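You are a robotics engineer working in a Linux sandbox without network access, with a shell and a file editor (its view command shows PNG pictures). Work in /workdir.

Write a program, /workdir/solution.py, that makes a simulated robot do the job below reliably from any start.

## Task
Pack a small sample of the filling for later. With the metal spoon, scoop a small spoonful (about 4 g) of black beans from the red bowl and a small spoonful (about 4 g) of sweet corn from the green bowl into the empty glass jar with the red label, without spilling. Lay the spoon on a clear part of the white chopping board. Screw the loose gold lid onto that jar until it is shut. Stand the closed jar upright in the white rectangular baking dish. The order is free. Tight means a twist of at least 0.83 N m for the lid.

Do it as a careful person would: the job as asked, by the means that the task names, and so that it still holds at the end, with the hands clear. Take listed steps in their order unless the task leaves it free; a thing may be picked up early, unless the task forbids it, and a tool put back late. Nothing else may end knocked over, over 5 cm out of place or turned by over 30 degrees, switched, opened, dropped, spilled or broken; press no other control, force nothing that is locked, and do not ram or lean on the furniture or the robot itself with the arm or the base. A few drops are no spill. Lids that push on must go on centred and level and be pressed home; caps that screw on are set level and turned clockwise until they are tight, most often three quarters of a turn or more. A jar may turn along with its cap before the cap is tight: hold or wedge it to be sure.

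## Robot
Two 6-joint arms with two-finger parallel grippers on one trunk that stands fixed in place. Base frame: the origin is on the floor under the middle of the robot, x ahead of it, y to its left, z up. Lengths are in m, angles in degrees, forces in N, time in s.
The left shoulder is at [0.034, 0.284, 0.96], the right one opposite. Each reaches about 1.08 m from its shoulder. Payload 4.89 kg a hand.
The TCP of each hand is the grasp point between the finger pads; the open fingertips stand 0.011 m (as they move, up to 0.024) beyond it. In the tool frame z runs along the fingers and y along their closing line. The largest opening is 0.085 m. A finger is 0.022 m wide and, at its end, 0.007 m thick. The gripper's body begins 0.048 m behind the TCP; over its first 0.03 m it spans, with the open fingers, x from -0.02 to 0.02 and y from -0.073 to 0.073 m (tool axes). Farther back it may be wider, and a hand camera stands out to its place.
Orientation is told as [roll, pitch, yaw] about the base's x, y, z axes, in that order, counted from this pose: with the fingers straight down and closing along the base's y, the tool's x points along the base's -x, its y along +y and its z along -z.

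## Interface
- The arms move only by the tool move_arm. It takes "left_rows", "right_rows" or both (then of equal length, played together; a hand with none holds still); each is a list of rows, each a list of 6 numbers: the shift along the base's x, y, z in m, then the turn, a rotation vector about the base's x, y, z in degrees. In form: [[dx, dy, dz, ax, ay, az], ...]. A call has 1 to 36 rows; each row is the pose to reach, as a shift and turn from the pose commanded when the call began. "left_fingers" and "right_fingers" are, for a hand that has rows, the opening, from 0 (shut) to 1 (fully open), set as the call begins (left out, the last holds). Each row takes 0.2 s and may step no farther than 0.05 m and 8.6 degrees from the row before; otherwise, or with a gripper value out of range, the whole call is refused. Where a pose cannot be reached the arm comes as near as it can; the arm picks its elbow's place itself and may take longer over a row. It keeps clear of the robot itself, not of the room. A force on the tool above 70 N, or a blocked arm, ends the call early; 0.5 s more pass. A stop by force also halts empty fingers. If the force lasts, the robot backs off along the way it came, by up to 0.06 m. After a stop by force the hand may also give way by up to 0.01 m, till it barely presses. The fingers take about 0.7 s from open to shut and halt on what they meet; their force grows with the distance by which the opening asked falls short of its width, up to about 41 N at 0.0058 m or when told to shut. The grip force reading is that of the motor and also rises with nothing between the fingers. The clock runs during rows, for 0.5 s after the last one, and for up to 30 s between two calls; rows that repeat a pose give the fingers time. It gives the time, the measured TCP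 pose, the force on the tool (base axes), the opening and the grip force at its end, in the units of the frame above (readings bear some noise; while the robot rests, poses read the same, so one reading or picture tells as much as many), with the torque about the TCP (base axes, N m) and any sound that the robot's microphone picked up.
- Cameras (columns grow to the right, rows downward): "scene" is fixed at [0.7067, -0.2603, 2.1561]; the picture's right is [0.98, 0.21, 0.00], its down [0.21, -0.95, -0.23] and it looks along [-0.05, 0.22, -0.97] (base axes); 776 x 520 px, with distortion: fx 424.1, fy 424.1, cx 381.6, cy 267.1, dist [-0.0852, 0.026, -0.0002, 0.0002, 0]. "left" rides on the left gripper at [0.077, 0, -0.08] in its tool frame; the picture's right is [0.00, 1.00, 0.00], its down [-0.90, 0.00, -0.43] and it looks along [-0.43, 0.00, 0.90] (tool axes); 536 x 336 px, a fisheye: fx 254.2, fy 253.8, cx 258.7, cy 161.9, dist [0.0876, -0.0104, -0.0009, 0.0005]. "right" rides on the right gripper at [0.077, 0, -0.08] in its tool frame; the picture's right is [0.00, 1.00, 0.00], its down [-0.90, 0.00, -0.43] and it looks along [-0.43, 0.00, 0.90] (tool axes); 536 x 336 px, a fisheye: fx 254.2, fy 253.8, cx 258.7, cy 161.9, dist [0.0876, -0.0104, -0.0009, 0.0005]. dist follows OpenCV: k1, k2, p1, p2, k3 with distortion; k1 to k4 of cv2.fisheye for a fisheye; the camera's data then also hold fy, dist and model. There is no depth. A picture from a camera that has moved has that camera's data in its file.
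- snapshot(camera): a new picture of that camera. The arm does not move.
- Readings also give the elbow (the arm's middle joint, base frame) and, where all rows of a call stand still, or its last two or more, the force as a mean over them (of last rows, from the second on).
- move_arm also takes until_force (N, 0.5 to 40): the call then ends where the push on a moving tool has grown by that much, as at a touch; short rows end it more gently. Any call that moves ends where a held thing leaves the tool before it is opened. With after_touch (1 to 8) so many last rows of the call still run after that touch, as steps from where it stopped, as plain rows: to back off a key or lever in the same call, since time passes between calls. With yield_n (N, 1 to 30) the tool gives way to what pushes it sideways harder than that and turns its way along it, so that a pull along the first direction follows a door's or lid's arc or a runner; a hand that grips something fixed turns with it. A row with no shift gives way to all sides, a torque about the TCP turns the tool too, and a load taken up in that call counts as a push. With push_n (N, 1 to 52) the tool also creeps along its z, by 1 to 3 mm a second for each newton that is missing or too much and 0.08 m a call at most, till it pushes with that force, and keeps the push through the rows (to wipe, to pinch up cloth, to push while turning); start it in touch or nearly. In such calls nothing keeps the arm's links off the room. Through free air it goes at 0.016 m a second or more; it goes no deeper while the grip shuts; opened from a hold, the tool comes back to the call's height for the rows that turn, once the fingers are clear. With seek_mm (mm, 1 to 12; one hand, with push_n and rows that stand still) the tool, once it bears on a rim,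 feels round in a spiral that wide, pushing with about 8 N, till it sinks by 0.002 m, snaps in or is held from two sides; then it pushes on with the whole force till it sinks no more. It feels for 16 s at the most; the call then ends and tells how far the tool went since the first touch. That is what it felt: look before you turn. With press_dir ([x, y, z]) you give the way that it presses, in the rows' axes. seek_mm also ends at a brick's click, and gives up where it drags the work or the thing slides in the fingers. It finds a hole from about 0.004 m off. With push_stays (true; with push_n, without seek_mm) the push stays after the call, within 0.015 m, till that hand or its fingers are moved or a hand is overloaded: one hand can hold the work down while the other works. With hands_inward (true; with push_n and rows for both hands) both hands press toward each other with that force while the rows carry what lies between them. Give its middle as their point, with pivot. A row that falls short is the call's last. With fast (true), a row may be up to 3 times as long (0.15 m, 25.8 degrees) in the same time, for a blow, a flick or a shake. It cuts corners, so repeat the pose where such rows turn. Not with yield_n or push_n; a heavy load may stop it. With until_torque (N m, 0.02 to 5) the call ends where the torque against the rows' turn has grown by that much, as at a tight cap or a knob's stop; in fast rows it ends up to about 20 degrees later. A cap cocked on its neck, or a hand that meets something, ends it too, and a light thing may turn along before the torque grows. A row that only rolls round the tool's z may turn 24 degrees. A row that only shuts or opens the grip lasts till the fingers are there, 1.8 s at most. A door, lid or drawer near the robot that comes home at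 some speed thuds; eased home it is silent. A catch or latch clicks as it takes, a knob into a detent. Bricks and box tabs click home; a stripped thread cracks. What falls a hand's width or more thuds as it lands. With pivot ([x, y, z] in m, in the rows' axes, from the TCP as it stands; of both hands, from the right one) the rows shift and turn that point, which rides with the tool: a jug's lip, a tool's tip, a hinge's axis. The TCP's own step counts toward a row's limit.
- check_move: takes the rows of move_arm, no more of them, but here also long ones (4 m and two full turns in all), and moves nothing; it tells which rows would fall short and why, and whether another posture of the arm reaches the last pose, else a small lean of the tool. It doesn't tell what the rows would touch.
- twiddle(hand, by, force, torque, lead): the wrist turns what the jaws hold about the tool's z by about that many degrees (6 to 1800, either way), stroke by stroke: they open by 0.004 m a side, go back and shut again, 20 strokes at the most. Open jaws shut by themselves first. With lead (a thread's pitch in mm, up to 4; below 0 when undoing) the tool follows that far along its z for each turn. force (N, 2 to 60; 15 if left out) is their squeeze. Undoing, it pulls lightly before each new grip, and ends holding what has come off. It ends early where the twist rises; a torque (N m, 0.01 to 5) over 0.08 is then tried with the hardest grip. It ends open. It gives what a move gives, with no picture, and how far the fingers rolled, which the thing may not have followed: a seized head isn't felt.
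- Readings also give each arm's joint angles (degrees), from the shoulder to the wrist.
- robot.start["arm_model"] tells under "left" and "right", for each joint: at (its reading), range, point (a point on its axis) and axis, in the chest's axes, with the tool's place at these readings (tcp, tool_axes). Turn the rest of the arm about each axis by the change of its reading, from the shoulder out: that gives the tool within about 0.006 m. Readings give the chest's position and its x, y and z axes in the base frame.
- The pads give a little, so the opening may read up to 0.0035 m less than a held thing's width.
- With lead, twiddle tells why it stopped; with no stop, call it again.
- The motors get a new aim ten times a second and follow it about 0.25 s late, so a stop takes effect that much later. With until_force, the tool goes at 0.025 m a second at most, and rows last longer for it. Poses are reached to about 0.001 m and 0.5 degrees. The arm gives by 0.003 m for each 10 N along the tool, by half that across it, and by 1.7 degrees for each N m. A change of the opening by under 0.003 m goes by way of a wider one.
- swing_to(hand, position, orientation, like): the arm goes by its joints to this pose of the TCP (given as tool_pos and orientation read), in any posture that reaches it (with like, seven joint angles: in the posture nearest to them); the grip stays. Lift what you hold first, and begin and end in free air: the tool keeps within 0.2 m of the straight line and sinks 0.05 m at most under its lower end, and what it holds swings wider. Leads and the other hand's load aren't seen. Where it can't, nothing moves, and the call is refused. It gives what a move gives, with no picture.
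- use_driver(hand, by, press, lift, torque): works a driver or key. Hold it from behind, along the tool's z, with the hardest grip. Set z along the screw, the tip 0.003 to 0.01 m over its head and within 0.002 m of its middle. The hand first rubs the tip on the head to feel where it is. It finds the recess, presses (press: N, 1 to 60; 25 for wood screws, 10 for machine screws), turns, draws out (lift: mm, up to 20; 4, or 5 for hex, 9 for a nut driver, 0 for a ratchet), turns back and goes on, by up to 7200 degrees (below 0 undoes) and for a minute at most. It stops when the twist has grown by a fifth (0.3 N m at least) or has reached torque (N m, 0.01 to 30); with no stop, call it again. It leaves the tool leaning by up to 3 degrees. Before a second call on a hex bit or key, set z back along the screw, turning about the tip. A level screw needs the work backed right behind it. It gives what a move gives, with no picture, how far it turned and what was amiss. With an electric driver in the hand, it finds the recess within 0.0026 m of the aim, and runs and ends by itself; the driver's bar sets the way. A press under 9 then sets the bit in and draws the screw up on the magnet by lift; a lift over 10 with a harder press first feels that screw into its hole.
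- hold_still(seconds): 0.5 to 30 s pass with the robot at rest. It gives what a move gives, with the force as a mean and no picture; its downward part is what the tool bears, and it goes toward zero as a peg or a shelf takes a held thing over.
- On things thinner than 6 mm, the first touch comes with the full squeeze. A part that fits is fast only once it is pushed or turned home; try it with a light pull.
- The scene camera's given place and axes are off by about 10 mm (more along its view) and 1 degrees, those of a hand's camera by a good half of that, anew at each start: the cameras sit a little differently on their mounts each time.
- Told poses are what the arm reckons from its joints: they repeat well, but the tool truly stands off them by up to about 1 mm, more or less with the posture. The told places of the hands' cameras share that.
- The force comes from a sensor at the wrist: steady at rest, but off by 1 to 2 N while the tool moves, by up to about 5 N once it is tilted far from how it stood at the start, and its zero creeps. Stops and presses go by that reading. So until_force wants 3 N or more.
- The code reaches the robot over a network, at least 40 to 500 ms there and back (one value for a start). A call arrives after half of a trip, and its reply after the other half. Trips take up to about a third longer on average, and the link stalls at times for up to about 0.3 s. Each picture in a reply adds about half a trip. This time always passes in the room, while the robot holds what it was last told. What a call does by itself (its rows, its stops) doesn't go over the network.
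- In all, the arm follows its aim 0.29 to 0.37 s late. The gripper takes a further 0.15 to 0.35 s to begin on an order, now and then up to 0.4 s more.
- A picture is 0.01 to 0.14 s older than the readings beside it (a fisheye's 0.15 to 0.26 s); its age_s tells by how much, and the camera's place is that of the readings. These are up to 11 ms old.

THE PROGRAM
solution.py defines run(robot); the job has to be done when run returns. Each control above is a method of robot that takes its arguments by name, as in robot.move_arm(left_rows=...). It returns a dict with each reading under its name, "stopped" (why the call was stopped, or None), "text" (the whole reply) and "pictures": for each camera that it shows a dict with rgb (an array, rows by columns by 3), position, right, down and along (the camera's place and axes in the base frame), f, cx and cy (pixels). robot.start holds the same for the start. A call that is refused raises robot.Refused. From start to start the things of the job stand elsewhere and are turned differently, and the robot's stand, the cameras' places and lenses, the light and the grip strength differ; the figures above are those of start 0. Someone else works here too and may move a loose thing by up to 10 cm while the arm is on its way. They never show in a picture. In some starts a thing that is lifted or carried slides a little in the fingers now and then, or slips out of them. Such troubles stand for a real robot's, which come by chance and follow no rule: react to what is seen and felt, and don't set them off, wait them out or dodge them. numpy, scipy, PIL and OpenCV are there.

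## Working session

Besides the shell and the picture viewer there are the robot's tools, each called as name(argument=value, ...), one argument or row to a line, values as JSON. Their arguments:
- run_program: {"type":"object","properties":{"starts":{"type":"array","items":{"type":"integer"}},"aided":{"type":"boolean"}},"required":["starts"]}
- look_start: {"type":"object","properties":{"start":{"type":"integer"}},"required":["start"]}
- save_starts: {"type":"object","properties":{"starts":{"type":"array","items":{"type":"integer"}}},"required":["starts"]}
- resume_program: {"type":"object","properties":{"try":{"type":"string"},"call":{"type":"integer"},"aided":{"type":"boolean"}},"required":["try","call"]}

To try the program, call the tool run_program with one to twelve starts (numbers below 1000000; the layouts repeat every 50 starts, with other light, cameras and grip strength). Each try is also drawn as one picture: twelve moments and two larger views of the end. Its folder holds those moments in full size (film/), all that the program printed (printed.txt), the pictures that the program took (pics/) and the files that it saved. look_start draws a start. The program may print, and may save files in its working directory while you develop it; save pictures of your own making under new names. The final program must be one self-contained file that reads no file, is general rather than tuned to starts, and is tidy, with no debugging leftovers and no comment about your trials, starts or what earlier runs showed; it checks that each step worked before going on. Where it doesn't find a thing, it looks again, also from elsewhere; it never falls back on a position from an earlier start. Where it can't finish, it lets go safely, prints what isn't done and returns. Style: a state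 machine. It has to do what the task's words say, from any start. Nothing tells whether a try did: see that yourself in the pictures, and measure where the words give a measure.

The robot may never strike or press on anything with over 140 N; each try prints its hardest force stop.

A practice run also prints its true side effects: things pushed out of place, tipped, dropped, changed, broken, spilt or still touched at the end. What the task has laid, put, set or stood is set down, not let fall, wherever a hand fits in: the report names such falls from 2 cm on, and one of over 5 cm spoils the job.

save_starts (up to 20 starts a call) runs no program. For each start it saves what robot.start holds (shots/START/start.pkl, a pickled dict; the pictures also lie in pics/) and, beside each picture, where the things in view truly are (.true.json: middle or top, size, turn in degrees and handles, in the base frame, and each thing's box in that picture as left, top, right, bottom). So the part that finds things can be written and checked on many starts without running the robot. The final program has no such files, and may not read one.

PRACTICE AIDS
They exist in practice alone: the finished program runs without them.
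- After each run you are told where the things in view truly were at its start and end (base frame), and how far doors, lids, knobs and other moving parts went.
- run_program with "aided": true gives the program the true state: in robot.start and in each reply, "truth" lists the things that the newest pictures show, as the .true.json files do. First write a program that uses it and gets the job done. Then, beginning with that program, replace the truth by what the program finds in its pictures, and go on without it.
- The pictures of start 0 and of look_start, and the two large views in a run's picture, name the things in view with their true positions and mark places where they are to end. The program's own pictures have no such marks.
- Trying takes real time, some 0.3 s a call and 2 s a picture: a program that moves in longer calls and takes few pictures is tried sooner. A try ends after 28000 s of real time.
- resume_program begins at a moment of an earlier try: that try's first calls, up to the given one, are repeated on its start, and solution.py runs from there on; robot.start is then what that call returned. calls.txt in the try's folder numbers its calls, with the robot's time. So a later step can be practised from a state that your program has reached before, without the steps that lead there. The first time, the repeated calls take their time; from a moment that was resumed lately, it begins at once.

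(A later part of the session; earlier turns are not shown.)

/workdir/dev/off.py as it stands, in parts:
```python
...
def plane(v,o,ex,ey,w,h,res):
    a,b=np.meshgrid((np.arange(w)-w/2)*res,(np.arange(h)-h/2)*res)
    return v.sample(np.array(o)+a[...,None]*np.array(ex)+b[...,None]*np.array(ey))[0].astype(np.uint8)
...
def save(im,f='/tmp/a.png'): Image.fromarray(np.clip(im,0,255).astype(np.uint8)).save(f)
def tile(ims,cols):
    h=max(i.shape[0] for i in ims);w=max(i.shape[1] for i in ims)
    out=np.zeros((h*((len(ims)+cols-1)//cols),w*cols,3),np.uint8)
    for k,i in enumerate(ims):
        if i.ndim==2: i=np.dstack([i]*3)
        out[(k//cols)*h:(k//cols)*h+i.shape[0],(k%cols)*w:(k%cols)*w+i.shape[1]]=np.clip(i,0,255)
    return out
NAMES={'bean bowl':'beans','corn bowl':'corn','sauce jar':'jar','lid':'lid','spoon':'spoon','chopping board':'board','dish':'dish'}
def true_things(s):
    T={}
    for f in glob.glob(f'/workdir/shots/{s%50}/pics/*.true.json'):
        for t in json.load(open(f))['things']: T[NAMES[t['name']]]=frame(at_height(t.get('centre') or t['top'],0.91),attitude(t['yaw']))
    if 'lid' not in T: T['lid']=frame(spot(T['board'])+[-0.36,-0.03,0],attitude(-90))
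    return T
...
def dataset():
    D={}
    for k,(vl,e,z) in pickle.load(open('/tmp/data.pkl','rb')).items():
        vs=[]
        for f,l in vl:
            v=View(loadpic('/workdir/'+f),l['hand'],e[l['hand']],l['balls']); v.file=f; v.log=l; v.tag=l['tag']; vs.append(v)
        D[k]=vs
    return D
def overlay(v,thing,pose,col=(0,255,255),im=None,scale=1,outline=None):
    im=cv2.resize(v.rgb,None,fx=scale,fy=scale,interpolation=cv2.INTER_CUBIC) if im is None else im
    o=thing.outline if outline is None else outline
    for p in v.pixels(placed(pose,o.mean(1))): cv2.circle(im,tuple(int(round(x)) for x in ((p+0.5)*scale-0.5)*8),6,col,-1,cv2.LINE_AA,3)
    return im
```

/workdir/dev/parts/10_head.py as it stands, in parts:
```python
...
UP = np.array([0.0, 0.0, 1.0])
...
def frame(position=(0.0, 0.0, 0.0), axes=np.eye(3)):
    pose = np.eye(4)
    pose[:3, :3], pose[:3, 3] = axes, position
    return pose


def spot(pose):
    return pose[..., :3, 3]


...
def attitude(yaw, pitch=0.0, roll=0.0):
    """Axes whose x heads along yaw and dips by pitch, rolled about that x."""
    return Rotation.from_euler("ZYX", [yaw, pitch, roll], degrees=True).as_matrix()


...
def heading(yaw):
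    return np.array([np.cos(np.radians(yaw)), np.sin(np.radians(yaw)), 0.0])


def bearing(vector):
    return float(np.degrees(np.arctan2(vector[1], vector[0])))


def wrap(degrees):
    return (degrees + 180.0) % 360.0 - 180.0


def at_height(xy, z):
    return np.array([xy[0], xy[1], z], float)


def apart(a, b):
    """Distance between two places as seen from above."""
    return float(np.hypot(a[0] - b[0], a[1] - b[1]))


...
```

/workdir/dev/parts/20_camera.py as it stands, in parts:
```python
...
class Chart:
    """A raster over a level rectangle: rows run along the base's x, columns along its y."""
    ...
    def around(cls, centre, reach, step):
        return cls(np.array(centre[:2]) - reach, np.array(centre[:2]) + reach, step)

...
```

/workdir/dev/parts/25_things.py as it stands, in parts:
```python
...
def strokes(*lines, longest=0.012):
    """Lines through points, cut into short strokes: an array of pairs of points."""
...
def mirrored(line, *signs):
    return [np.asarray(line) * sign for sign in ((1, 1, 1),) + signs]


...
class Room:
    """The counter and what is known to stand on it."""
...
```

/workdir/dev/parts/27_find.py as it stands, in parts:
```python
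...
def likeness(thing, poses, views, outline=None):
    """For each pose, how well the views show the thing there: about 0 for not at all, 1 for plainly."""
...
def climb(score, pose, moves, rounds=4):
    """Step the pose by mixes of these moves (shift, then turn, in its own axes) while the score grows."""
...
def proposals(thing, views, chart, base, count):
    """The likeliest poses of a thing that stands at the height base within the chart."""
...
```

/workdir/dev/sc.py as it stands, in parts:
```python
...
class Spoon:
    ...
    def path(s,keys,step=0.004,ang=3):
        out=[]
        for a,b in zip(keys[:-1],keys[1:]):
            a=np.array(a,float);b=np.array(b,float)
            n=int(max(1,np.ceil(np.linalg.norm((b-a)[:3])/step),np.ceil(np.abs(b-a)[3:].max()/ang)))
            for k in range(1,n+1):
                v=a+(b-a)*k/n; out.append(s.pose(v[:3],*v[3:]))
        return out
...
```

```bash
cd /workdir; cat dev/parts/30_arm.py; cat dev/logger.py dev/collect.py dev/off.py
```

```text
# ---------------------------------------------------------------- arms

UPPER_ARM, FOREARM, WRIST_OFFSET, WRIST_LINK, HAND_LENGTH = 0.425, 0.392, 0.134, 0.1, 0.2421
JOINT_RANGES = np.array([(-165, 165), (-90, 107), (17, 160), (-61, 268), (14, 166), (-173, 173)])
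WIDEST_GAP = 0.085
CAMERA = np.array([0.077, 0.0, -0.08])
PAD_MIDDLE = 0.011

# Paces: how far the tool may go and turn in one row.
BRISK, STEADY, GENTLE, CREEP = (0.045, 8.0), (0.022, 6.0), (0.008, 4.0), (0.003, 2.0)


def fingertip(gap):
    """How far the fingertips stand beyond the TCP."""
    return float(np.interp(gap, [0.03, 0.05, 0.064, 0.075, WIDEST_GAP], [0.024, 0.022, 0.0195, 0.016, 0.011]))


def gripper_balls(gap):
    """Balls (x, y, z, radius in the tool's axes) that cover the gripper and its camera."""
    tip, side = fingertip(gap), gap / 2
    finger = [(0, side + 0.006, tip - 0.01, 0.011), (0, side + 0.007, tip - 0.028, 0.012),
              (0, side + 0.01, tip - 0.052, 0.017), (0, 0.043 + 0.12 * gap, -0.07, 0.02)]
    middle = [(0, 0, -0.076, 0.03), (0, 0, -0.112, 0.04), (0, 0, -0.15, 0.04), (0, 0, -0.195, 0.042),
              (0.082, 0, -0.098, 0.022), (0.055, 0, -0.115, 0.016), (-0.04, 0, -0.1, 0.028)]
    return np.array(finger + [(x, -y, z, radius) for x, y, z, radius in finger] + middle)


def balls_at(poses, balls):
    centres = placed(poses, balls[:, :3])
    return np.concatenate([centres, np.broadcast_to(balls[:, 3:], centres.shape[:-1] + (1,))], -1)


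def gaps_between(balls, others):
    """For each set of balls, its least distance from the other balls."""
    offsets = balls[..., :, None, :3] - others[:, :3]
    return (np.linalg.norm(offsets, axis=-1) - balls[..., :, None, 3] - others[:, 3]).min(axis=(-1, -2))


class Link:
    """The line to the robot: makes the calls and keeps the newest readings."""

    def __init__(self, robot):
        self.robot, self.readings, self.moved = robot, robot.start, False

    def call(self, control, **arguments):
        try:
            reply = getattr(self.robot, control)(**arguments)
        except self.robot.Refused as refusal:
            raise Trouble(f"{control} was refused: {refusal}") from refusal
        self.readings, self.moved = {**self.readings, **reply}, control != "snapshot"
        return reply

    def settle(self):
        """Pictures are older than the readings beside them: let the arm come to rest first."""
        if self.moved:
            time.sleep(0.6)


class Arm:
    """One arm: its readings, its kinematics and its moves."""

    def __init__(self, link, name, room):
        self.link, self.name, self.room = link, name, room
        self.side = 1 if name == "left" else -1
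        start = link.robot.start
        self.base = np.array(start["chest position"]) + start["arm_model"][name]["point"][0]
        self.partner = None
        self.mount_error = np.zeros(6)
        self.held, self.hold = None, None

    def reading(self, what):
        return np.array(self.link.readings[f"{self.name}_{what}"], float)

    @property
    def pose(self):
        turned = Rotation.from_euler("xyz", self.reading("orientation"), degrees=True)
        return frame(self.reading("tool_pos"), turned.as_matrix() @ FINGERS_DOWN)

    @property
    def gap(self):
        return float(self.reading("finger_gap"))

    def take(self, thing, hold):
        """Note that the thing rides in the hand; hold is its pose in the tool's axes."""
        self.held, self.hold, thing.carrier = thing, hold, self

    def part_with_held(self):
        thing = self.held
        thing.rest, thing.carrier = thing.pose, None
        self.held = self.hold = None

    def carrying(self, thing_poses):
        """The tool's poses that bring the held thing to these."""
        return np.asarray(thing_poses) @ np.linalg.inv(self.hold)

    # -- planning

    def posture(self, poses):
        """Joint angles for these poses of the tool, and balls that cover the arm's links."""
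        along, camera_side = poses[:, :3, 2], poses[:, :3, 0]
        wrist = spot(poses) - HAND_LENGTH * along
        offset = wrist - self.base
        span = np.maximum(np.hypot(offset[:, 0], offset[:, 1]), WRIST_OFFSET)
        pan = np.arctan2(offset[:, 1], offset[:, 0]) + self.side * np.arcsin(WRIST_OFFSET / span)
        ahead = np.column_stack([np.cos(pan), np.sin(pan), 0 * pan])
        inward = self.side * np.cross(ahead, UP)
        link = self.side * np.cross(inward, along)
        link /= np.linalg.norm(link, axis=1, keepdims=True) + 1e-9
        knuckle = wrist - WRIST_LINK * link
        forearm_end = knuckle - WRIST_OFFSET * inward
        out, high = ((forearm_end - self.base) * ahead).sum(1), forearm_end[:, 2] - self.base[2]
        bend = np.arccos(np.clip((out ** 2 + high ** 2 - UPPER_ARM ** 2 - FOREARM ** 2)
                                 / (2 * UPPER_ARM * FOREARM), -1, 1))
        lean = np.arctan2(out, high) - np.arctan2(FOREARM * np.sin(bend), UPPER_ARM + FOREARM * np.cos(bend))
        nod = lean + bend + np.arctan2(link[:, 2], (link * ahead).sum(1))
        swivel = np.arccos(np.clip((along * inward).sum(1), -1, 1))
        roll = np.arctan2(self.side * (np.cross(link, camera_side) * along).sum(1), -(link * camera_side).sum(1))
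        joints = np.degrees(np.column_stack([-self.side * pan, lean, bend, nod, swivel, roll]))
        joints[:, 3] = (joints[:, 3] + 76.5) % 360 - 76.5
        elbow = self.base + UPPER_ARM * (np.sin(lean)[:, None] * ahead + np.cos(lean)[:, None] * UP)
        tubes = [(wrist + 0.015 * link, knuckle - 0.015 * link, 4, 0.045),
                 (knuckle, forearm_end - 0.015 * inward, 4, 0.048), (forearm_end, elbow, 8, 0.05),
                 (elbow, elbow + 0.15 * inward, 3, 0.07),
                 (elbow + 0.138 * inward, (elbow + self.base) / 2 + 0.138 * inward, 4, 0.06)]
        balls = [np.column_stack([a + share * (b - a), np.full(len(a), radius)])
                 for a, b, count, radius in tubes for share in np.linspace(0, 1, count)]
        return joints, np.stack(balls, 1)

    def balls(self, poses=None, gap=None, laden=True):
        """Balls that cover the arm, the gripper and what it holds, at each of these poses."""
        poses = self.pose[None] if poses is None else np.asarray(poses)
        parts = [self.posture(poses)[1], balls_at(poses, gripper_balls(self.gap if gap is None else gap))]
        if laden and self.held:
            parts.append(balls_at(poses @ self.hold, self.held.balls))
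        return np.concatenate(parts, 1)

    def leeway(self, poses, gap=None, laden=True, ignore=(), beside=None):
        """For each pose: the clearance from the room and from the balls beside it, if any.

        Beyond the joints' ranges it is negative.
        """
        poses = np.asarray(poses)
        balls = self.balls(poses, gap, laden)
        joints = self.posture(poses)[0]
        slack = np.minimum(joints - JOINT_RANGES[:, 0], JOINT_RANGES[:, 1] - joints).min(1)
        clearance = self.room.clearance(balls, ignore)
        if beside is not None:
            clearance = np.minimum(clearance, gaps_between(balls, beside) - 0.01)
        return np.where(slack < 0, -1.0, np.minimum(clearance, 0.015 + 0.002 * slack))

    def continuous(self, poses):
        return np.abs(np.diff(self.posture(np.asarray(poses))[0], axis=0)).max(initial=0) < 60

    def effort(self, pose):
        """The farthest that a joint has to turn on the way to this pose."""
        return float(np.ptp(self.posture(np.array([self.pose, pose]))[0], axis=0).max())

    def best(self, ways, need=0.004, enough=0.03, penalties=None, **checks):
        """Index of the way (a list of poses) with the most leeway for the least effort."""
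        scores = []
        for way, penalty in zip(ways, np.zeros(len(ways)) if penalties is None else penalties):
            room = self.leeway(way, **checks).min()
            usable = room >= need and self.continuous(subdivided(way, 0.1, 15) if len(way) > 1 else way)
            scores.append(min(room, enough) - 3e-5 * self.effort(way[0]) - penalty if usable else -np.inf)
        if not np.isfinite(max(scores, default=-np.inf)):
            raise OutOfReach(f"the {self.name} hand finds no pose with room enough")
        return int(np.argmax(scores))

    def route(self, goal, beside=None):
        """The shortest roomy way to the goal, over or round what stands between."""
        start = self.pose
        turn = goal[:3, :3] @ start[:3, :3].T
        twist = np.degrees(np.arctan2(turn[1, 0] - turn[0, 1], turn[0, 0] + turn[1, 1]))
        shares = np.linspace(0, 1, 25)
        arch = np.minimum(1, 4 * np.minimum(shares, 1 - shares))[:, None]
        bulges = [(0, 0, 0), (-0.12, 0, 0), (-0.06, 0.2 * self.side, 0), (0.1, 0, 0.05)]
        levels = [min(start[2, 3], goal[2, 3]) + lift for lift in (0.0, 0.03, 0.06, 0.1, 0.15, 0.22)]

        def climbed(pose, level, slant):
            return shifted(pose, max(0.0, level - pose[2, 3]) * (UP + slant * heading(bearing(self.base - spot(pose)))))

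        ways = []
        for yaw, level, slant, bulge in itertools.product((twist, twist - np.copysign(360, twist)), levels,
                                                          (0.0, 0.7), bulges):
            first, last = climbed(start, level, slant), climbed(goal, level, slant)
            last[:3, :3] = attitude(-yaw) @ last[:3, :3]
            middle = between([first, last], [0, 1], shares)
            middle[:, :3, :3] = Rotation.from_rotvec(np.outer(shares, UP * yaw), True).as_matrix() @ middle[:, :3, :3]
            middle[:, :3, 3] += arch * bulge
            ways.append(np.concatenate([[start], middle, [goal]]))
        at_ends = max(self.leeway([start, goal], beside=beside).min() - 0.003, -0.02)
        best_way, best_room = None, min(0.004, at_ends)
        for way in sorted(ways, key=lambda way: paced(way, 0.03, 8.0)[-1]):
            fine = subdivided(way)
            room = self.leeway(fine, beside=beside).min() if self.continuous(fine) else -1.0
            if room >= min(0.015, at_ends):
                return way
            if room > best_room:
                best_way, best_room = way, room
        if best_way is None:
            raise OutOfReach(f"the {self.name} hand finds no clear route")
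        return best_way

    # -- moving

    def send(self, poses, opening=None, **options):
        """One call through these poses; tells why it was stopped, if it was."""
        start = self.pose
        turns = Rotation.from_matrix(poses[:, :3, :3] @ start[:3, :3].T).as_rotvec(degrees=True)
        options[f"{self.name}_rows"] = np.hstack([spot(poses) - spot(start), turns]).tolist()
        if opening is not None:
            options[f"{self.name}_fingers"] = float(opening)
        stopped = self.link.call("move_arm", **options)["stopped"]
        if self.held and self.gap < self.held.thinnest:
            thing = self.held
            self.part_with_held()
            raise Slipped(f"the {thing.name} has left the {self.name} hand")
        return stopped

    def follow(self, way, pace=BRISK, **options):
        """Go through the poses, easing in and out; tells whether a touch or a twist ended the move."""
        way = np.concatenate([[self.pose], way])
        marks = paced(way, *pace)
        legs = np.linspace(0, marks[-1], int(np.ceil(marks[-1] / 31)) + 1)
        for begin, end in zip(legs, legs[1:]):
            rows = np.arange(int(np.ceil(end - begin)) + 2)
            speeds = np.minimum(1, np.minimum(rows + 1, len(rows) - rows) / 3)
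            speeds = speeds if speeds.sum() >= end - begin else np.ones(len(rows))
            poses = between(way, marks, begin + (end - begin) * np.cumsum(speeds) / speeds.sum())
            stopped = self.send(poses, **options)
            if stopped and "as much as was asked" in stopped:
                return True
            if stopped:
                raise Trouble(f"the {self.name} arm was stopped: {stopped}")
        return False

    def go(self, goal, pace=BRISK, **options):
        """Travel to the goal by a clear route; the other arm makes way if it has to."""
        try:
            way = self.route(goal, self.partner.balls()[0])
            if self.leeway([goal], beside=self.partner.balls()[0])[0] < min(0.01, self.leeway([goal])[0]):
                raise OutOfReach("the other arm is in the way")
        except OutOfReach:
            self.route(goal)
            self.partner.rest()
            way = self.route(goal, self.partner.balls()[0])
        self.follow(way, pace, **options)
        if np.linalg.norm(spot(self.pose) - spot(goal)) > 0.008:
            raise Trouble(f"the {self.name} arm fell short of its goal")

    def rest(self):
        """Withdraw to the arm's own side, keeping what it holds level."""
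        place = at_height(self.base + (0.33, 0.06 * self.side, 0.0), self.room.counter + 0.33)
        ways = [[frame(place, attitude(yaw) @ self.pose[:3, :3])] for yaw in range(-180, 180, 15)]
        goal = ways[self.best(ways)][0]
        self.follow(self.route(goal, self.partner.balls()[0]), STEADY if self.held else BRISK)

    def grip(self, gap):
        """Set the fingers and wait for them."""
        self.send(self.pose[None], gap / WIDEST_GAP)

    def look(self):
        self.link.settle()
        picture = self.link.call("snapshot", camera=self.name)["pictures"][self.name]
        return View(picture, self.name, self.mount_error, np.concatenate([self.balls()[0], self.partner.balls()[0]]))

    def viewpoints(self, target, distance, elevation, offside=18.0, yaws=range(0, 360, 15)):
        """Tool poses whose camera sees the target from that far and high, offside of the fingers."""
        poses = []
        for yaw in yaws:
            axes = aim(yaw, elevation - offside)
            poses.append(frame(target - distance * attitude(yaw, elevation)[:, 0] - axes @ CAMERA, axes))
        return poses




# ---- development logging
import pickle, time
LOG={'views':[],'events':[]}; TAG=['']; CTX={}
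_vinit=View.__init__
def _vlog(self,picture,hand,err,balls):
    _vinit(self,picture,hand,err,balls)
    e=dict(hand=hand,err=np.array(err),balls=balls.astype(np.float32),origin=self.told_origin,sum=int(self.rgb.sum()),tag=TAG[0])
    if 'arms' in CTX:
        for A in CTX['arms']:
            e[A.name]=dict(pose=A.pose,gap=A.gap,hold=A.hold,held=A.held.name if A.held else None)
        r=A.link.readings; e['t']=r['t']; e['truth']=r.get('truth')
        e['belief']={t.name:t.pose for t in A.room.things if t.rest is not None}; e['counter']=A.room.counter
    LOG['views'].append(e); self.index=len(LOG['views'])-1
View.__init__=_vlog
_ainit=Arm.__init__
def _alog(self,*a,**k):
    _ainit(self,*a,**k); CTX.setdefault('arms',[]).append(self)
Arm.__init__=_alog
def dump(): pickle.dump(LOG,open('log.pkl','wb'))
NAMES={'bean bowl':'beans','corn bowl':'corn','sauce jar':'jar','lid':'lid','spoon':'spoon','chopping board':'board','dish':'dish'}
SURVEY={'left':[((0.56,0.40,0.33),180,90),((0.62,0.42,0.27),270,60),((0.80,0.33,0.31),285,55)],'right':[((0.56,-0.18,0.33),180,90),((0.62,-0.25,0.27),90,60),((0.80,-0.33,0.31),75,55)]}
def run(robot):
  try:
    room=Room(0.91); link=Link(robot); L,R=Arm(link,'left',room),Arm(link,'right',room); L.partner,R.partner=R,L
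    def upd():
        for t in link.readings['truth']:
          if t['name'] in NAMES and (t['name']!='chopping board' or 'top' in t): getattr(room,NAMES[t['name']]).rest=frame(at_height(t.get('centre') or t['top'],0.91),attitude(t['yaw']))
    TAG[0]='survey'; upd()
    for A in (L,R): View(robot.start['pictures'][A.name],A.name,A.mount_error,np.concatenate([L.balls()[0],R.balls()[0]]))
    for k in range(3):
        for A in (L,R):
            p,y,d=SURVEY[A.name][k]; A.go(frame(np.array(p)+UP*0.91,aim(y,d))); A.look(); upd()
    def peek(A,thing,h,dist,elev,off,tag):
        if thing.rest is None: return
        ps=A.viewpoints(thing.place+UP*h,dist,elev,off)
        try: A.go(ps[A.best([[p] for p in ps],need=0.012)])
        except Trouble as e: print(tag,e); return
        TAG[0]=tag; A.look(); upd()
    peek(R,room.board,0,0.33,70,5,'board')
    peek(R,room.corn,0.05,0.2,72,10,'corn')
    peek(R,room.lid,0.014,0.2,90,10,'lid')
    R.rest()
    peek(L,room.dish,0.03,0.33,65,5,'dish')
    peek(L,room.jar,0.158,0.16,90,10,'jar')
    peek(L,room.beans,0.05,0.2,72,10,'beans')
    peek(L,room.spoon,0.01,0.24,90,10,'spoon')
    ps=[frame(room.spoon.place+UP*0.07,aim(room.spoon.yaw+d,90)) for d in (0,180)]
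    L.go(ps[L.best([[p] for p in ps],penalties=[0,0.1])],opening=0.45); TAG[0]='spoon near'; L.look()
    print('done',link.readings['t'])
  finally: dump()
"""offline helpers"""
import glob, json, os, sys, time, pickle
from PIL import Image
for _f in sorted(glob.glob('/workdir/dev/parts/*.py')): exec(compile(open(_f).read(),_f,'exec'))
np.set_printoptions(suppress=True,precision=4,linewidth=200)
def loadpic(f):
    d=json.load(open(f[:-4]+'.json')); d['rgb']=np.array(Image.open(f).convert('RGB')); return d
def loadrun(d):
    """views of a run, with the log's entries"""
    log=pickle.load(open(glob.glob(d+'/**/log.pkl',recursive=True)[0],'rb')); out=[]
    fs=[f for f in sorted(glob.glob(d+'/pics/*.png')) if 'scene' not in f]
    for e in log['views']:
        for f in fs:
            if e['hand'] in os.path.basename(f) and np.allclose(json.load(open(f[:-4]+'.json'))['position'],e['origin'],atol=1e-6) and np.array(Image.open(f).convert('RGB')).sum()==e['sum']:
                v=View(loadpic(f),e['hand'],e['err'],e['balls']); v.file=f; v.log=e; v.tag=e['tag']; out.append(v); fs.remove(f); break
        else: print('no picture for',e['tag'])
    return out,log
def plane(v,o,ex,ey,w,h,res):
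    a,b=np.meshgrid((np.arange(w)-w/2)*res,(np.arange(h)-h/2)*res)
    return v.sample(np.array(o)+a[...,None]*np.array(ex)+b[...,None]*np.array(ey))[0].astype(np.uint8)
from cam0 import grid
def save(im,f='/tmp/a.png'): Image.fromarray(np.clip(im,0,255).astype(np.uint8)).save(f)
def tile(ims,cols):
    h=max(i.shape[0] for i in ims);w=max(i.shape[1] for i in ims)
    out=np.zeros((h*((len(ims)+cols-1)//cols),w*cols,3),np.uint8)
    for k,i in enumerate(ims):
        if i.ndim==2: i=np.dstack([i]*3)
        out[(k//cols)*h:(k//cols)*h+i.shape[0],(k%cols)*w:(k%cols)*w+i.shape[1]]=np.clip(i,0,255)
    return out
NAMES={'bean bowl':'beans','corn bowl':'corn','sauce jar':'jar','lid':'lid','spoon':'spoon','chopping board':'board','dish':'dish'}
def true_things(s):
    T={}
    for f in glob.glob(f'/workdir/shots/{s%50}/pics/*.true.json'):
        for t in json.load(open(f))['things']: T[NAMES[t['name']]]=frame(at_height(t.get('centre') or t['top'],0.91),attitude(t['yaw']))
    if 'lid' not in T: T['lid']=frame(spot(T['board'])+[-0.36,-0.03,0],attitude(-90))
    return T
class FakeRobot:
    """kinematic stand-in"""
    class Refused(Exception): pass
    def __init__(s,k):
        s.start=pickle.load(open(f'/workdir/shots/{k}/start.pkl','rb')); s.r=dict(s.start); s.rows=0; s.calls=0
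    def move_arm(s,**a):
        for n in('left','right'):
            if n+'_rows' in a:
                rows=np.array(a[n+'_rows']); s.rows+=len(rows); s.calls+=1; assert len(rows)<=36,len(rows)
                P=np.array([np.eye(4)]+[frame(r[:3],Rotation.from_rotvec(r[3:],True).as_matrix()) for r in rows]); l,t=strides(P)
                assert l.max()<=0.05 and t.max()<=8.6,(l,t)
                s.r[n+'_tool_pos']=np.array(s.r[n+'_tool_pos'])+rows[-1,:3]
                s.r[n+'_orientation']=(Rotation.from_rotvec(rows[-1,3:],True)*Rotation.from_euler('xyz',s.r[n+'_orientation'],True)).as_euler('xyz',True)
                if n+'_fingers' in a: s.r[n+'_finger_gap']=a[n+'_fingers']*0.085
        return dict(s.r)
def fake(k):
    room=Room(0.91); link=Link(FakeRobot(k)); L,R=Arm(link,'left',room),Arm(link,'right',room); L.partner,R.partner=R,L
    for n,p in true_things(k).items(): getattr(room,n).rest=p
    return room,L,R
def dataset():
    D={}
    for k,(vl,e,z) in pickle.load(open('/tmp/data.pkl','rb')).items():
        vs=[]
        for f,l in vl:
            v=View(loadpic('/workdir/'+f),l['hand'],e[l['hand']],l['balls']); v.file=f; v.log=l; v.tag=l['tag']; vs.append(v)
        D[k]=vs
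    return D
def overlay(v,thing,pose,col=(0,255,255),im=None,scale=1,outline=None):
    im=cv2.resize(v.rgb,None,fx=scale,fy=scale,interpolation=cv2.INTER_CUBIC) if im is None else im
    o=thing.outline if outline is None else outline
    for p in v.pixels(placed(pose,o.mean(1))): cv2.circle(im,tuple(int(round(x)) for x in ((p+0.5)*scale-0.5)*8),6,col,-1,cv2.LINE_AA,3)
    return im
```

```bash
cd /workdir; cat dev/sc.py; echo ------; cat dev/e6.py; echo ------; cat dev/e7.py; echo -----; cat /tmp/t8.py; cat /tmp/t4.py; cat /tmp/t5.py
```

```text
# spoon frame: origin at the tip, x toward tip, z up (resting attitude)
UNDER=np.array([(0,0),(-0.005,-0.006),(-0.015,-0.011),(-0.029,-0.014),(-0.045,-0.012),(-0.055,-0.006),(-0.061,0.0),(-0.07,0.002),(-0.0945,-0.0015),(-0.145,-0.010),(-0.175,-0.014),(-0.189,-0.013)])
def srot(yaw,pitch,roll=0): return rot(Z,yaw)@rot([0,1,0],pitch)@rot([1,0,0],roll)
def min_pitch(u,z,ru,rz,margin=0.003):
    for p in np.arange(-10,89,0.25):
        c,s=np.cos(np.radians(p)),np.sin(np.radians(p))
        U=u+UNDER[:,0]*c+UNDER[:,1]*s; H=z-UNDER[:,0]*s+UNDER[:,1]*c
        if U[-1]>ru or np.interp(ru,U[::-1],H[::-1])>=rz+margin/c: return p
    return 89
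class Spoon:
    def __init__(s,H,tip,Rs):
        p,R=H.meas(); s.H=H; s.t=R.T@(tip-p); s.Q=R.T@Rs
    def pose(s,tip,yaw,pitch,roll=0):
        R=srot(yaw,pitch,roll)@s.Q.T
        return np.array(tip)-R@s.t,R
    def path(s,keys,step=0.004,ang=3):
        out=[]
        for a,b in zip(keys[:-1],keys[1:]):
            a=np.array(a,float);b=np.array(b,float)
            n=int(max(1,np.ceil(np.linalg.norm((b-a)[:3])/step),np.ceil(np.abs(b-a)[3:].max()/ang)))
            for k in range(1,n+1):
                v=a+(b-a)*k/n; out.append(s.pose(v[:3],*v[3:]))
        return out
    def travel(s,a,b,step=0.03,ang=6):
        a=np.array(a,float);b=np.array(b,float)
        n=int(max(2,np.ceil(1.6*np.linalg.norm((b-a)[:3])/step),np.ceil(1.6*np.abs(b-a)[3:].max()/ang)))
        out=[]
        for k in range(1,n+1):
            v=a+(b-a)*(1-np.cos(np.pi*k/n))/2; out.append(s.pose(v[:3],*v[3:]))
        return out
def scoop_keys(c,yaw,rin,rim,level,depth,wall):
    h=head(yaw); K=[]
    def key(u,z,p=None):
        if p is None: p=min_pitch(u,z,-rin,rim)
        K.append([*(c[:2]+h[:2]*u),z,yaw,p])
    zb=level-depth
    p0=max(52,min_pitch(-0.005,zb,-rin,rim))
    key(-0.018,level+0.015,p0); key(-0.005,zb,p0)
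    for u,z in ((0.01,zb),(0.022,zb),(wall-0.012,zb+depth*0.25),(wall-0.005,zb+depth*0.6),(wall-0.002,level),(wall,level+0.012),(wall,level+0.024),(wall,rim+0.002)):
        key(u,z)
    key(wall-0.005,rim+0.02,0)
    return K
------
def keys2(c,yaw,rin,rim,level,depth,wall,lift):
    h=head(yaw); K=[]
    def key(u,z,p): K.append([*(c[:2]+h[:2]*u),z,yaw,max(p,min_pitch(u,z,-rin,rim))])
    zb=level-depth
    key(-0.016,level+0.012,56); key(-0.003,zb,56); key(0.012,zb,lift+3); key(wall-0.022,zb,lift)
    key(wall-0.016,level,lift); key(wall-0.016,level+0.018,lift)
    key(0.03,rim+0.01,22); key(0.025,1.03,12)
    return K
def run(robot):
    L=Hand(robot,'left'); Rr=Hand(robot,'right')
    S=Spoon(Rr,np.array([0.6,0.251+0.0945,1.1435+0.014]),srot(90,0))
    cur=[0.6,0.3455,1.1575,90,0]
    ly=180; le=90
    for c,yaw,rin,rim,level,wall,lifts in ((np.array([0.533,0.121]),80,0.0585,0.984,0.949,0.05,(42,42,48,48,45,45)),(np.array([0.582,-0.114]),75,0.052,0.982,0.947,0.044,(42,42,48,48,45,45))):
        h=head(yaw)
        insp=keys2(c,yaw,rin,rim,level,0.015,wall,45)[-1]
        Rr.play(S.travel(cur,[*insp[:2],1.12,yaw,12],0.045,8)+S.travel([*insp[:2],1.12,yaw,12],insp)); cur=insp
        p,R=look_pose([*(c+h[:2]*0.0),1.03],yaw+180,72,0.15)
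        L.play(turn_path(L,p+[0,0,0.03],ly,yaw+180,le,72-25.5)+[(p,R)]*2); ly=yaw+180; le=72-25.5
        L.snap('empty'); Rr.snap('empty')
        for k,lift in enumerate(lifts):
            K=keys2(c,yaw,rin,rim,level,0.015,wall,lift)
            down=[cur,[*(c+h[:2]*0.01),0.985,yaw,30]]
            if k: down+=[[*(c+h[:2]*0.0),0.968,yaw,70]]
            Rr.play(S.path(down+[K[0]],0.015,7.5))
            Rr.play(S.path(K,0.007,5)); L.snap(str(lift)); Rr.snap(); cur=insp
        L.go(L.p+[0,0.1,0.15])
        if rin>0.055:
            j=np.array([0.613,-0.234]); y2=75; h2=head(y2); P=[]
            a=[*(j+h2[:2]*0.012),1.095,y2,15]
            up=[*cur[:2],1.10,yaw,15]
            Rr.play(S.travel(cur,up,0.02)+S.travel(up,a,0.025)); Rr.snap('at jar')
            P=[a]
            for z,pit in ((1.074,25),(1.063,38),(1.055,50),(1.05,62),(1.05,72)):
                u=0.012 if pit<45 else 0.008
                P.append([*(j+h2[:2]*u),z,y2,pit]); print(pit,min_pitch(u,z,-0.023,1.068))
            Rr.play(S.path(P,0.005,4)); Rr.snap('poured')
            b=[*j,1.09,y2,60]
            Rr.play(S.path([P[-1],b],0.015,5))
            R=srot(y2,30,0)@S.Q.T; R=rot(h2,20)@R
            Rr.go(np.array([*j,1.22])-R@np.array([0.077,0,-0.08]),R,hold=2); Rr.snap('in jar')
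            cur=[*(j+h2[:2]*0.12),1.13,y2,15]
            Rr.go(*S.pose(cur[:3],*cur[3:]))
------
def brief_truth(r,names=('lid','sauce jar')):
    for t in r.get('truth',[]):
        if t['name'] in names: print('   ',{k:v for k,v in t.items() if k not in('box','size')})
def run(robot):
    L=Hand(robot,'left'); Rr=Hand(robot,'right')
    T=truth(robot.start)
    jar=np.array(T['sauce jar']['centre']); lid=np.array(T['lid']['centre'])
    # right: lid
    y0=-40
    Rr.play(turn_path(Rr,[lid[0],lid[1],1.05],180,180,90,90))
    brief_truth(Rr.snap())
    Rr.go([lid[0],lid[1],0.9325],smooth=True); Rr.snap()
    Rr.grip(0.0,2); Rr.snap()
    Rr.go([lid[0],lid[1],1.13],smooth=True); brief_truth(Rr.snap())
    # left: side grip, camera below
    yaw=-10; dip=20
    R=aim(yaw,dip)@rot([0,0,1],180)
    z=R[:,2]
    g=np.array([jar[0],jar[1],0.998])-0.004*z
    L.go(g-0.1*z+[0,0,0.1],R,hold=1)
    L.go(g-0.08*z,smooth=True); brief_truth(L.snap())
    L.go(g,smooth=True,step=0.02); L.snap()
    L.grip(0.0,2); brief_truth(L.snap())
    Rr.play(turn_path(Rr,[jar[0],jar[1],1.12],180,180,90,90))
    Rr.snap(); L.snap()
    Rr.go([jar[0],jar[1],1.095],smooth=True); Rr.snap(); brief_truth(L.snap())
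    Rr.go([jar[0],jar[1],1.065],step=0.003,until_force=5); brief_truth(Rr.snap()); L.snap()
    print(Rr.r['text'])
    for k in range(6):
        R1=rot(Z,-24)@Rr.R
        ps=[(Rr.p,rot(Z,-8*i)@Rr.R) for i in range(1,4)]
        Rr.play(ps,push_n=6,until_torque=1.1)
        print(Rr.r['text'][:900])
        Rr.sync()
        brief_truth(Rr.snap()) if k%2 else None
    r=robot.twiddle(hand='right',by=720,force=40,torque=1.1,lead=3)
    print(r['text']); Rr.r=r; Rr.sync(); brief_truth(Rr.snap()); L.snap()
    Rr.go(Rr.p+[0,0,0.08]); brief_truth(Rr.snap()); L.snap()
    L.grip(1,2); L.go(L.p-0.08*z); brief_truth(L.snap())
-----
import sys,os; sys.path.insert(0,'/workdir/dev')
exec(open('/workdir/dev/off.py').read())
D=dataset(); room=Room(0.91); ch=Chart((0.38,-0.58),(1.1,0.72),0.0025)
moves=[(0.002, 0, 0, 0, 0, 0), (0, 0.002, 0, 0, 0, 0),(0, 0, 0, 0, 0, 1.5)]
for n in (sys.argv[1:] or NAMES.values()):
    th=getattr(room,n); t=time.time(); out=[]
    for k,vs in D.items():
        T=true_things(k)[n]; sv=vs[:8]
        if n=='board': T=T@frame((-0.02,0,0))
        fits=[climb(lambda P:likeness(th,P,sv),p,moves[:2+(len(th.yaws)>1)]) for p in proposals(th,sv,ch,0.91,6)]
        good=[(s,p,i) for i,(p,s) in enumerate(fits) if apart(spot(p),spot(T))<0.012]; bad=max([s for p,s in fits if apart(spot(p),spot(T))>=0.012],default=0)
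        if good:
            s,p,i=max(good,key=lambda x:x[0]); e=(spot(p)-spot(T))*1000
            out.append(f'{k}:#{i} {s:.2f}/{bad:.2f} ({e[0]:.1f},{e[1]:.1f}'+(f',{wrap(bearing(p[:3,0])-bearing(T[:3,0])):.0f}' if len(th.yaws)>1 else '')+')')
        else: out.append(f'{k}:MISS {likeness(th,T[None],sv)[0]:.2f}/{bad:.2f}')
    print(n,'%.1fs'%((time.time()-t)/len(D)),' '.join(out))
import sys,os; sys.path.insert(0,'/workdir/dev')
exec(open('/workdir/dev/off.py').read())
D={}
for d in sorted(glob.glob('runs/01[23]_start*')):
    vs,log=loadrun(d); t=time.time()
    sv=[v for v in vs if v.tag=='survey']
    e,z,sup=calibrate(sv,0.9); t=time.time()-t
    e2,z2,sup2=calibrate(vs,0.9)
    print(d[-2:],'z %.4f %.4f'%(z,z2),sup,'%.1fs'%t,'dL',((e['left']-e2['left'])*1000).round(1),'dR',((e['right']-e2['right'])*1000).round(1))
    D[int(d[-2:])]=(vs,e,z)
    prev=None
    for v in vs:
        p=v.log['belief'].get('spoon'); 
        tr=[x['centre'] for x in v.log['truth'] if x['name']=='spoon']
        if tr and prev and apart(tr[0],prev)>0.003: print('   spoon moved at',v.tag,tr[0],prev,spot(v.log['left']['pose']))
        if tr: prev=tr[0]
pickle.dump({k:([(v.file,v.log) for v in vs],e,z) for k,(vs,e,z) in D.items()},open('/tmp/data.pkl','wb'))
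import sys,os; sys.path.insert(0,'/workdir/dev')
exec(open('/workdir/dev/off.py').read())
D=dataset(); O={}
for k,vs in D.items():
    sv=[v for v in vs if v.tag=='survey']
    e,z,sup=calibrate(sv,0.91,0.0)
    e2,z2,sup2=calibrate(vs,0.91,0.0)
    print(k,sup,'dL',((e['left']-e2['left'])*1000).round(1),'dR',((e['right']-e2['right'])*1000).round(1),'L',(e2['left']*1000).round(1))
    O[k]=([(v.file,v.log) for v in vs],e,z)
pickle.dump(O,open('/tmp/data.pkl','wb'))
```

View /workdir/start0/pics/000_scene.png

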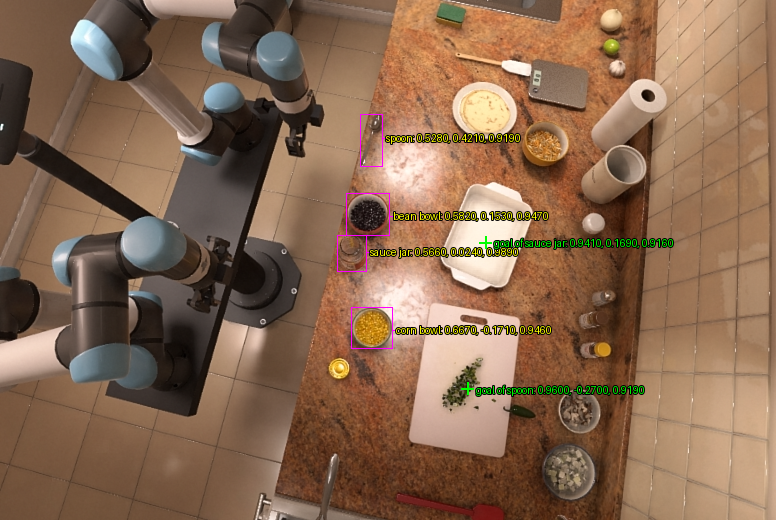

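```bash
cd /workdir; cat > /tmp/t9.py <<'EOF'
import sys,os; sys.path.insert(0,'/workdir/dev')
exec(open('/workdir/dev/off.py').read())
D=dataset(); room=Room(0.91)
ims=[]
for k,vs in D.items():
    for v in vs:
        if v.tag in('spoon',):
            t=[x for x in v.log['truth'] if x['name']=='spoon']
            if not t: continue
            t=t[0]; c=at_height(t['centre'],0.92); h=heading(t['yaw']); n=np.cross(UP,h)
            ims.append(plane(v,c,h,-n,400,130,0.0006))
save(tile(ims,3))
ims=[]
for k,vs in D.items():
    for v in vs:
        if v.tag=='spoon near': ims.append(cv2.resize(v.rgb,None,fx=0.62,fy=0.62,interpolation=cv2.INTER_AREA))
save(tile(ims,4),'/tmp/b.png')
EOF
python3 /tmp/t9.py
```

```text
(no output)
```

View /tmp/a.png

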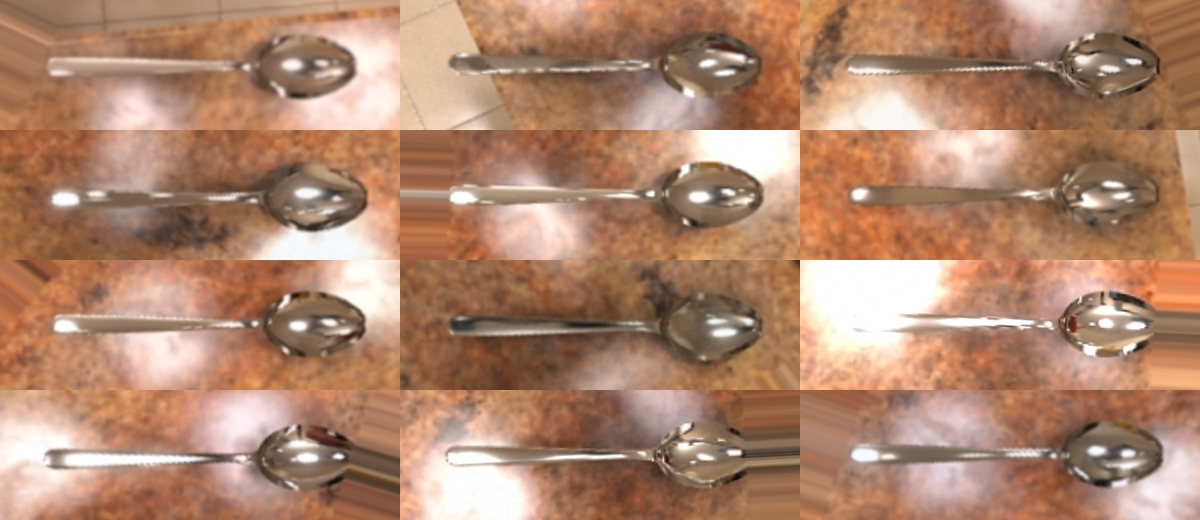

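View /tmp/b.png

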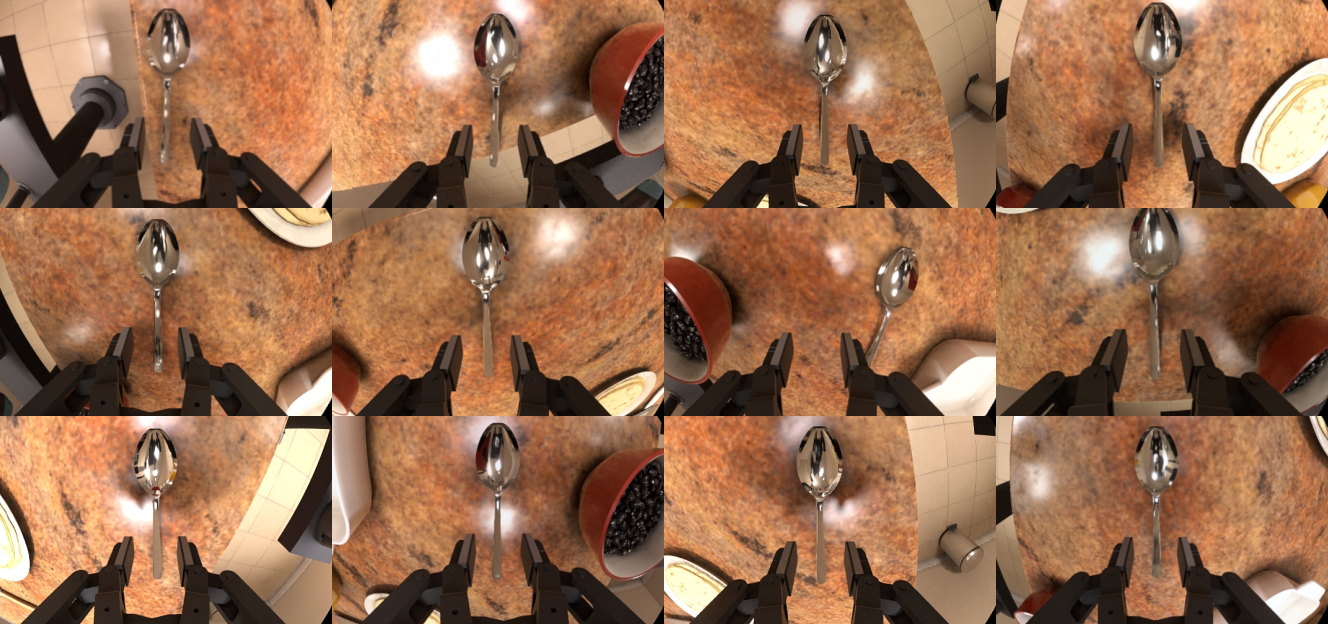

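```bash
cd /workdir; cat > /tmp/t10.py <<'EOF'
import sys,os; sys.path.insert(0,'/workdir/dev')
exec(open('/workdir/dev/off.py').read())
D=dataset(); room=Room(0.91); ch=Chart((0.38,-0.58),(1.1,0.72),0.0025)
moves=[(0.002, 0, 0, 0, 0, 0), (0, 0.002, 0, 0, 0, 0),(0, 0, 0, 0, 0, 1.5)]
def ev(th,n,views,chart,T,cnt=6):
    fits=[climb(lambda P:likeness(th,P,views),p,moves[:2+(len(th.yaws)>1)]) for p in proposals(th,views,chart,0.91,cnt)]
    ok=lambda p: apart(spot(p),spot(T))<0.008 and (len(th.yaws)==1 or abs(wrap(bearing(p[:3,0])-bearing(T[:3,0])))<8)
    good=[(s,p,i) for i,(p,s) in enumerate(fits) if ok(p)]; bad=max([(s,tuple(spot(p)[:2].round(2))) for p,s in fits if not ok(p)],default=(0,0))
    if good:
        s,p,i=max(good,key=lambda x:x[0]); return s,bad[0],(spot(p)-spot(T))[:2]*1000,bad[1]
    return -likeness(th,T[None],views)[0],bad[0],np.zeros(2),bad[1]
def report(th,n,tags):
    for tag in tags:
        R=[]
        for k,vs in D.items():
            if tag=='survey': views=vs[:8]; T=true_things(k)[n]; chart=ch
            else:
                views=[v for v in vs if v.tag==tag]
                if not views: continue
                t=[x for x in views[0].log['truth'] if NAMES.get(x['name'])==n]
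                if not t: continue
                T=frame(at_height(t[0].get('centre') or t[0]['top'],0.91),attitude(t[0]['yaw'])); chart=Chart.around(spot(T)+[0.01,0.013,0],0.13,0.0025)
                if n=='board': T=T@frame((-0.02,0,0))
            R.append(ev(th,n,views,chart,T))
        print('  %-10s'%tag,' '.join('%.2f/%.2f'%r[:2] for r in R),'| err',' '.join('%.1f'%np.hypot(*r[2]) for r in R))
if __name__=='__main__':
  sp=room.spoon; E=sp.edge
  bowl=strokes(*mirrored(E[8:],(1,-1,1)),longest=0.005); handle=strokes(*mirrored(E[:8],(1,-1,1)),longest=0.013)
  print(len(bowl),len(handle),len(sp.outline))
  inside=np.array([(x,y,0.012) for x in (0.048,0.06,0.072) for y in (-0.01,0,0.01)]+[(x,0,0.012) for x in np.linspace(-0.085,0.025,9)])
  flank=np.array([(x,y,0.012) for x in (0.04,0.06,0.08) for y in (-0.03,0.03)]+[(x,y,0.012) for x in np.linspace(-0.085,0.015,6) for y in(-0.016,0.016)])
  for w in (0.3,0.6):
    sp.outline=np.concatenate([bowl,handle]); sp.colours=[('grey',inside,w),('grey',flank,-w)]
    print(w); report(sp,'spoon',['survey','spoon','spoon near'])
EOF
time python3 /tmp/t10.py
```

```text
44 24 56
0.3
  survey     0.67/0.52 0.61/0.64 0.65/0.52 0.58/0.63 0.76/0.52 0.59/0.49 0.71/0.61 0.61/0.50 0.61/0.47 0.78/0.49 0.56/0.47 0.77/0.50 | err 1.6 3.8 0.5 7.0 2.7 1.1 4.1 2.6 4.0 1.5 0.4 2.6
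  spoon      0.78/0.40 0.68/0.36 0.64/0.53 0.64/0.40 0.71/0.45 0.64/0.34 0.69/0.48 0.75/0.47 0.65/0.68 0.69/0.59 0.62/0.52 0.75/0.45 | err 1.0 2.4 0.8 5.3 2.7 0.6 3.8 2.5 2.7 2.0 0.2 2.8
  spoon near 0.84/0.64 0.68/0.57 0.68/0.64 0.80/0.75 0.92/0.71 0.76/0.66 0.75/0.60 0.80/0.56 0.79/0.68 0.77/0.72 0.73/0.76 -0.08/0.95 | err 0.8 2.0 0.5 3.7 2.2 0.5 2.5 2.8 3.9 2.1 1.0 0.0
0.6
  survey     0.86/0.73 0.72/0.67 0.78/0.72 0.72/0.64 0.95/0.73 0.72/0.69 0.89/0.63 0.76/0.70 0.74/0.66 0.98/0.68 0.69/0.62 0.97/0.69 | err 1.5 4.0 0.5 6.9 2.8 1.1 4.1 3.1 4.0 1.8 0.7 2.7
  spoon      0.95/0.63 0.83/0.47 0.79/0.67 0.78/0.56 0.85/0.67 0.80/0.50 0.80/0.53 1.01/0.63 0.78/0.52 0.82/0.82 0.76/0.65 0.86/0.59 | err 1.2 2.6 0.8 5.5 2.5 0.6 3.8 2.5 2.8 2.1 0.1 2.7
  spoon near 1.02/0.81 0.81/0.75 0.74/0.76 0.97/0.95 1.16/0.92 0.90/0.81 0.97/0.80 0.96/0.54 0.97/0.90 0.89/0.66 0.86/0.94 -0.13/1.23 | err 0.8 1.8 0.5 3.8 2.2 0.5 2.2 3.0 3.9 2.3 1.0 0.0
real	0m54.752s
user	0m53.018s
sys	0m2.576s
```

```bash
cd /workdir; cat > /tmp/t11.py <<'EOF'
exec(open('/tmp/t10.py').read().split("if __name__")[0])
sp=room.spoon; E=sp.edge
bowl=strokes(*mirrored(E[8:],(1,-1,1)),longest=0.005); handle=strokes(*mirrored(E[:8],(1,-1,1)),longest=0.013)
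inside=np.array([(x,y,0.012) for x in (0.048,0.06,0.072) for y in (-0.01,0,0.01)]+[(x,0,0.012) for x in np.linspace(-0.085,0.025,9)])
flank=np.array([(x,y,0.012) for x in (0.04,0.06,0.08) for y in (-0.03,0.03)]+[(x,y,0.012) for x in np.linspace(-0.085,0.015,6) for y in(-0.016,0.016)])
w=0.4
sp.outline=np.concatenate([bowl,handle]); sp.colours=[('grey',inside,w),('grey',flank,-w)]
ims=[]
for k in (52,55,66,68,69,62):
    v=[v for v in D[k] if v.tag=='spoon near'][0]
    t=[x for x in v.log['truth'] if x['name']=='spoon'][0]; T=frame(at_height(t['centre'],0.91),attitude(t['yaw']))
    chart=Chart.around(spot(T)+[0.01,0.013,0],0.13,0.0025)
    fits=sorted([climb(lambda P:likeness(sp,P,[v]),p,moves) for p in proposals(sp,[v],chart,0.91,6)],key=lambda f:-f[1])
    im=v.rgb.copy()
    for (p,s),c in zip(fits,[(0,255,0),(0,255,255),(255,0,255)]): overlay(v,sp,p,c,im)
    print(k,[round(s,2) for p,s in fits]); ims.append(im)
save(tile(ims,3))
EOF
time python3 /tmp/t11.py
```

```text
52 [0.72, 0.63, 0.6, 0.55, 0.45, 0.39]
55 [1.0, 0.78, 0.58, 0.53, 0.43, 0.41]
66 [0.81, 0.78, 0.51, 0.48, 0.48, 0.39]
68 [0.82, 0.77, 0.43, 0.4, 0.35, 0.29]
69 [1.05, 0.89, 0.39, 0.36, 0.34, 0.29]
62 [0.85, 0.75, 0.63, 0.47, 0.46, 0.32]
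real	0m8.125s
user	0m7.268s
sys	0m1.076s
```

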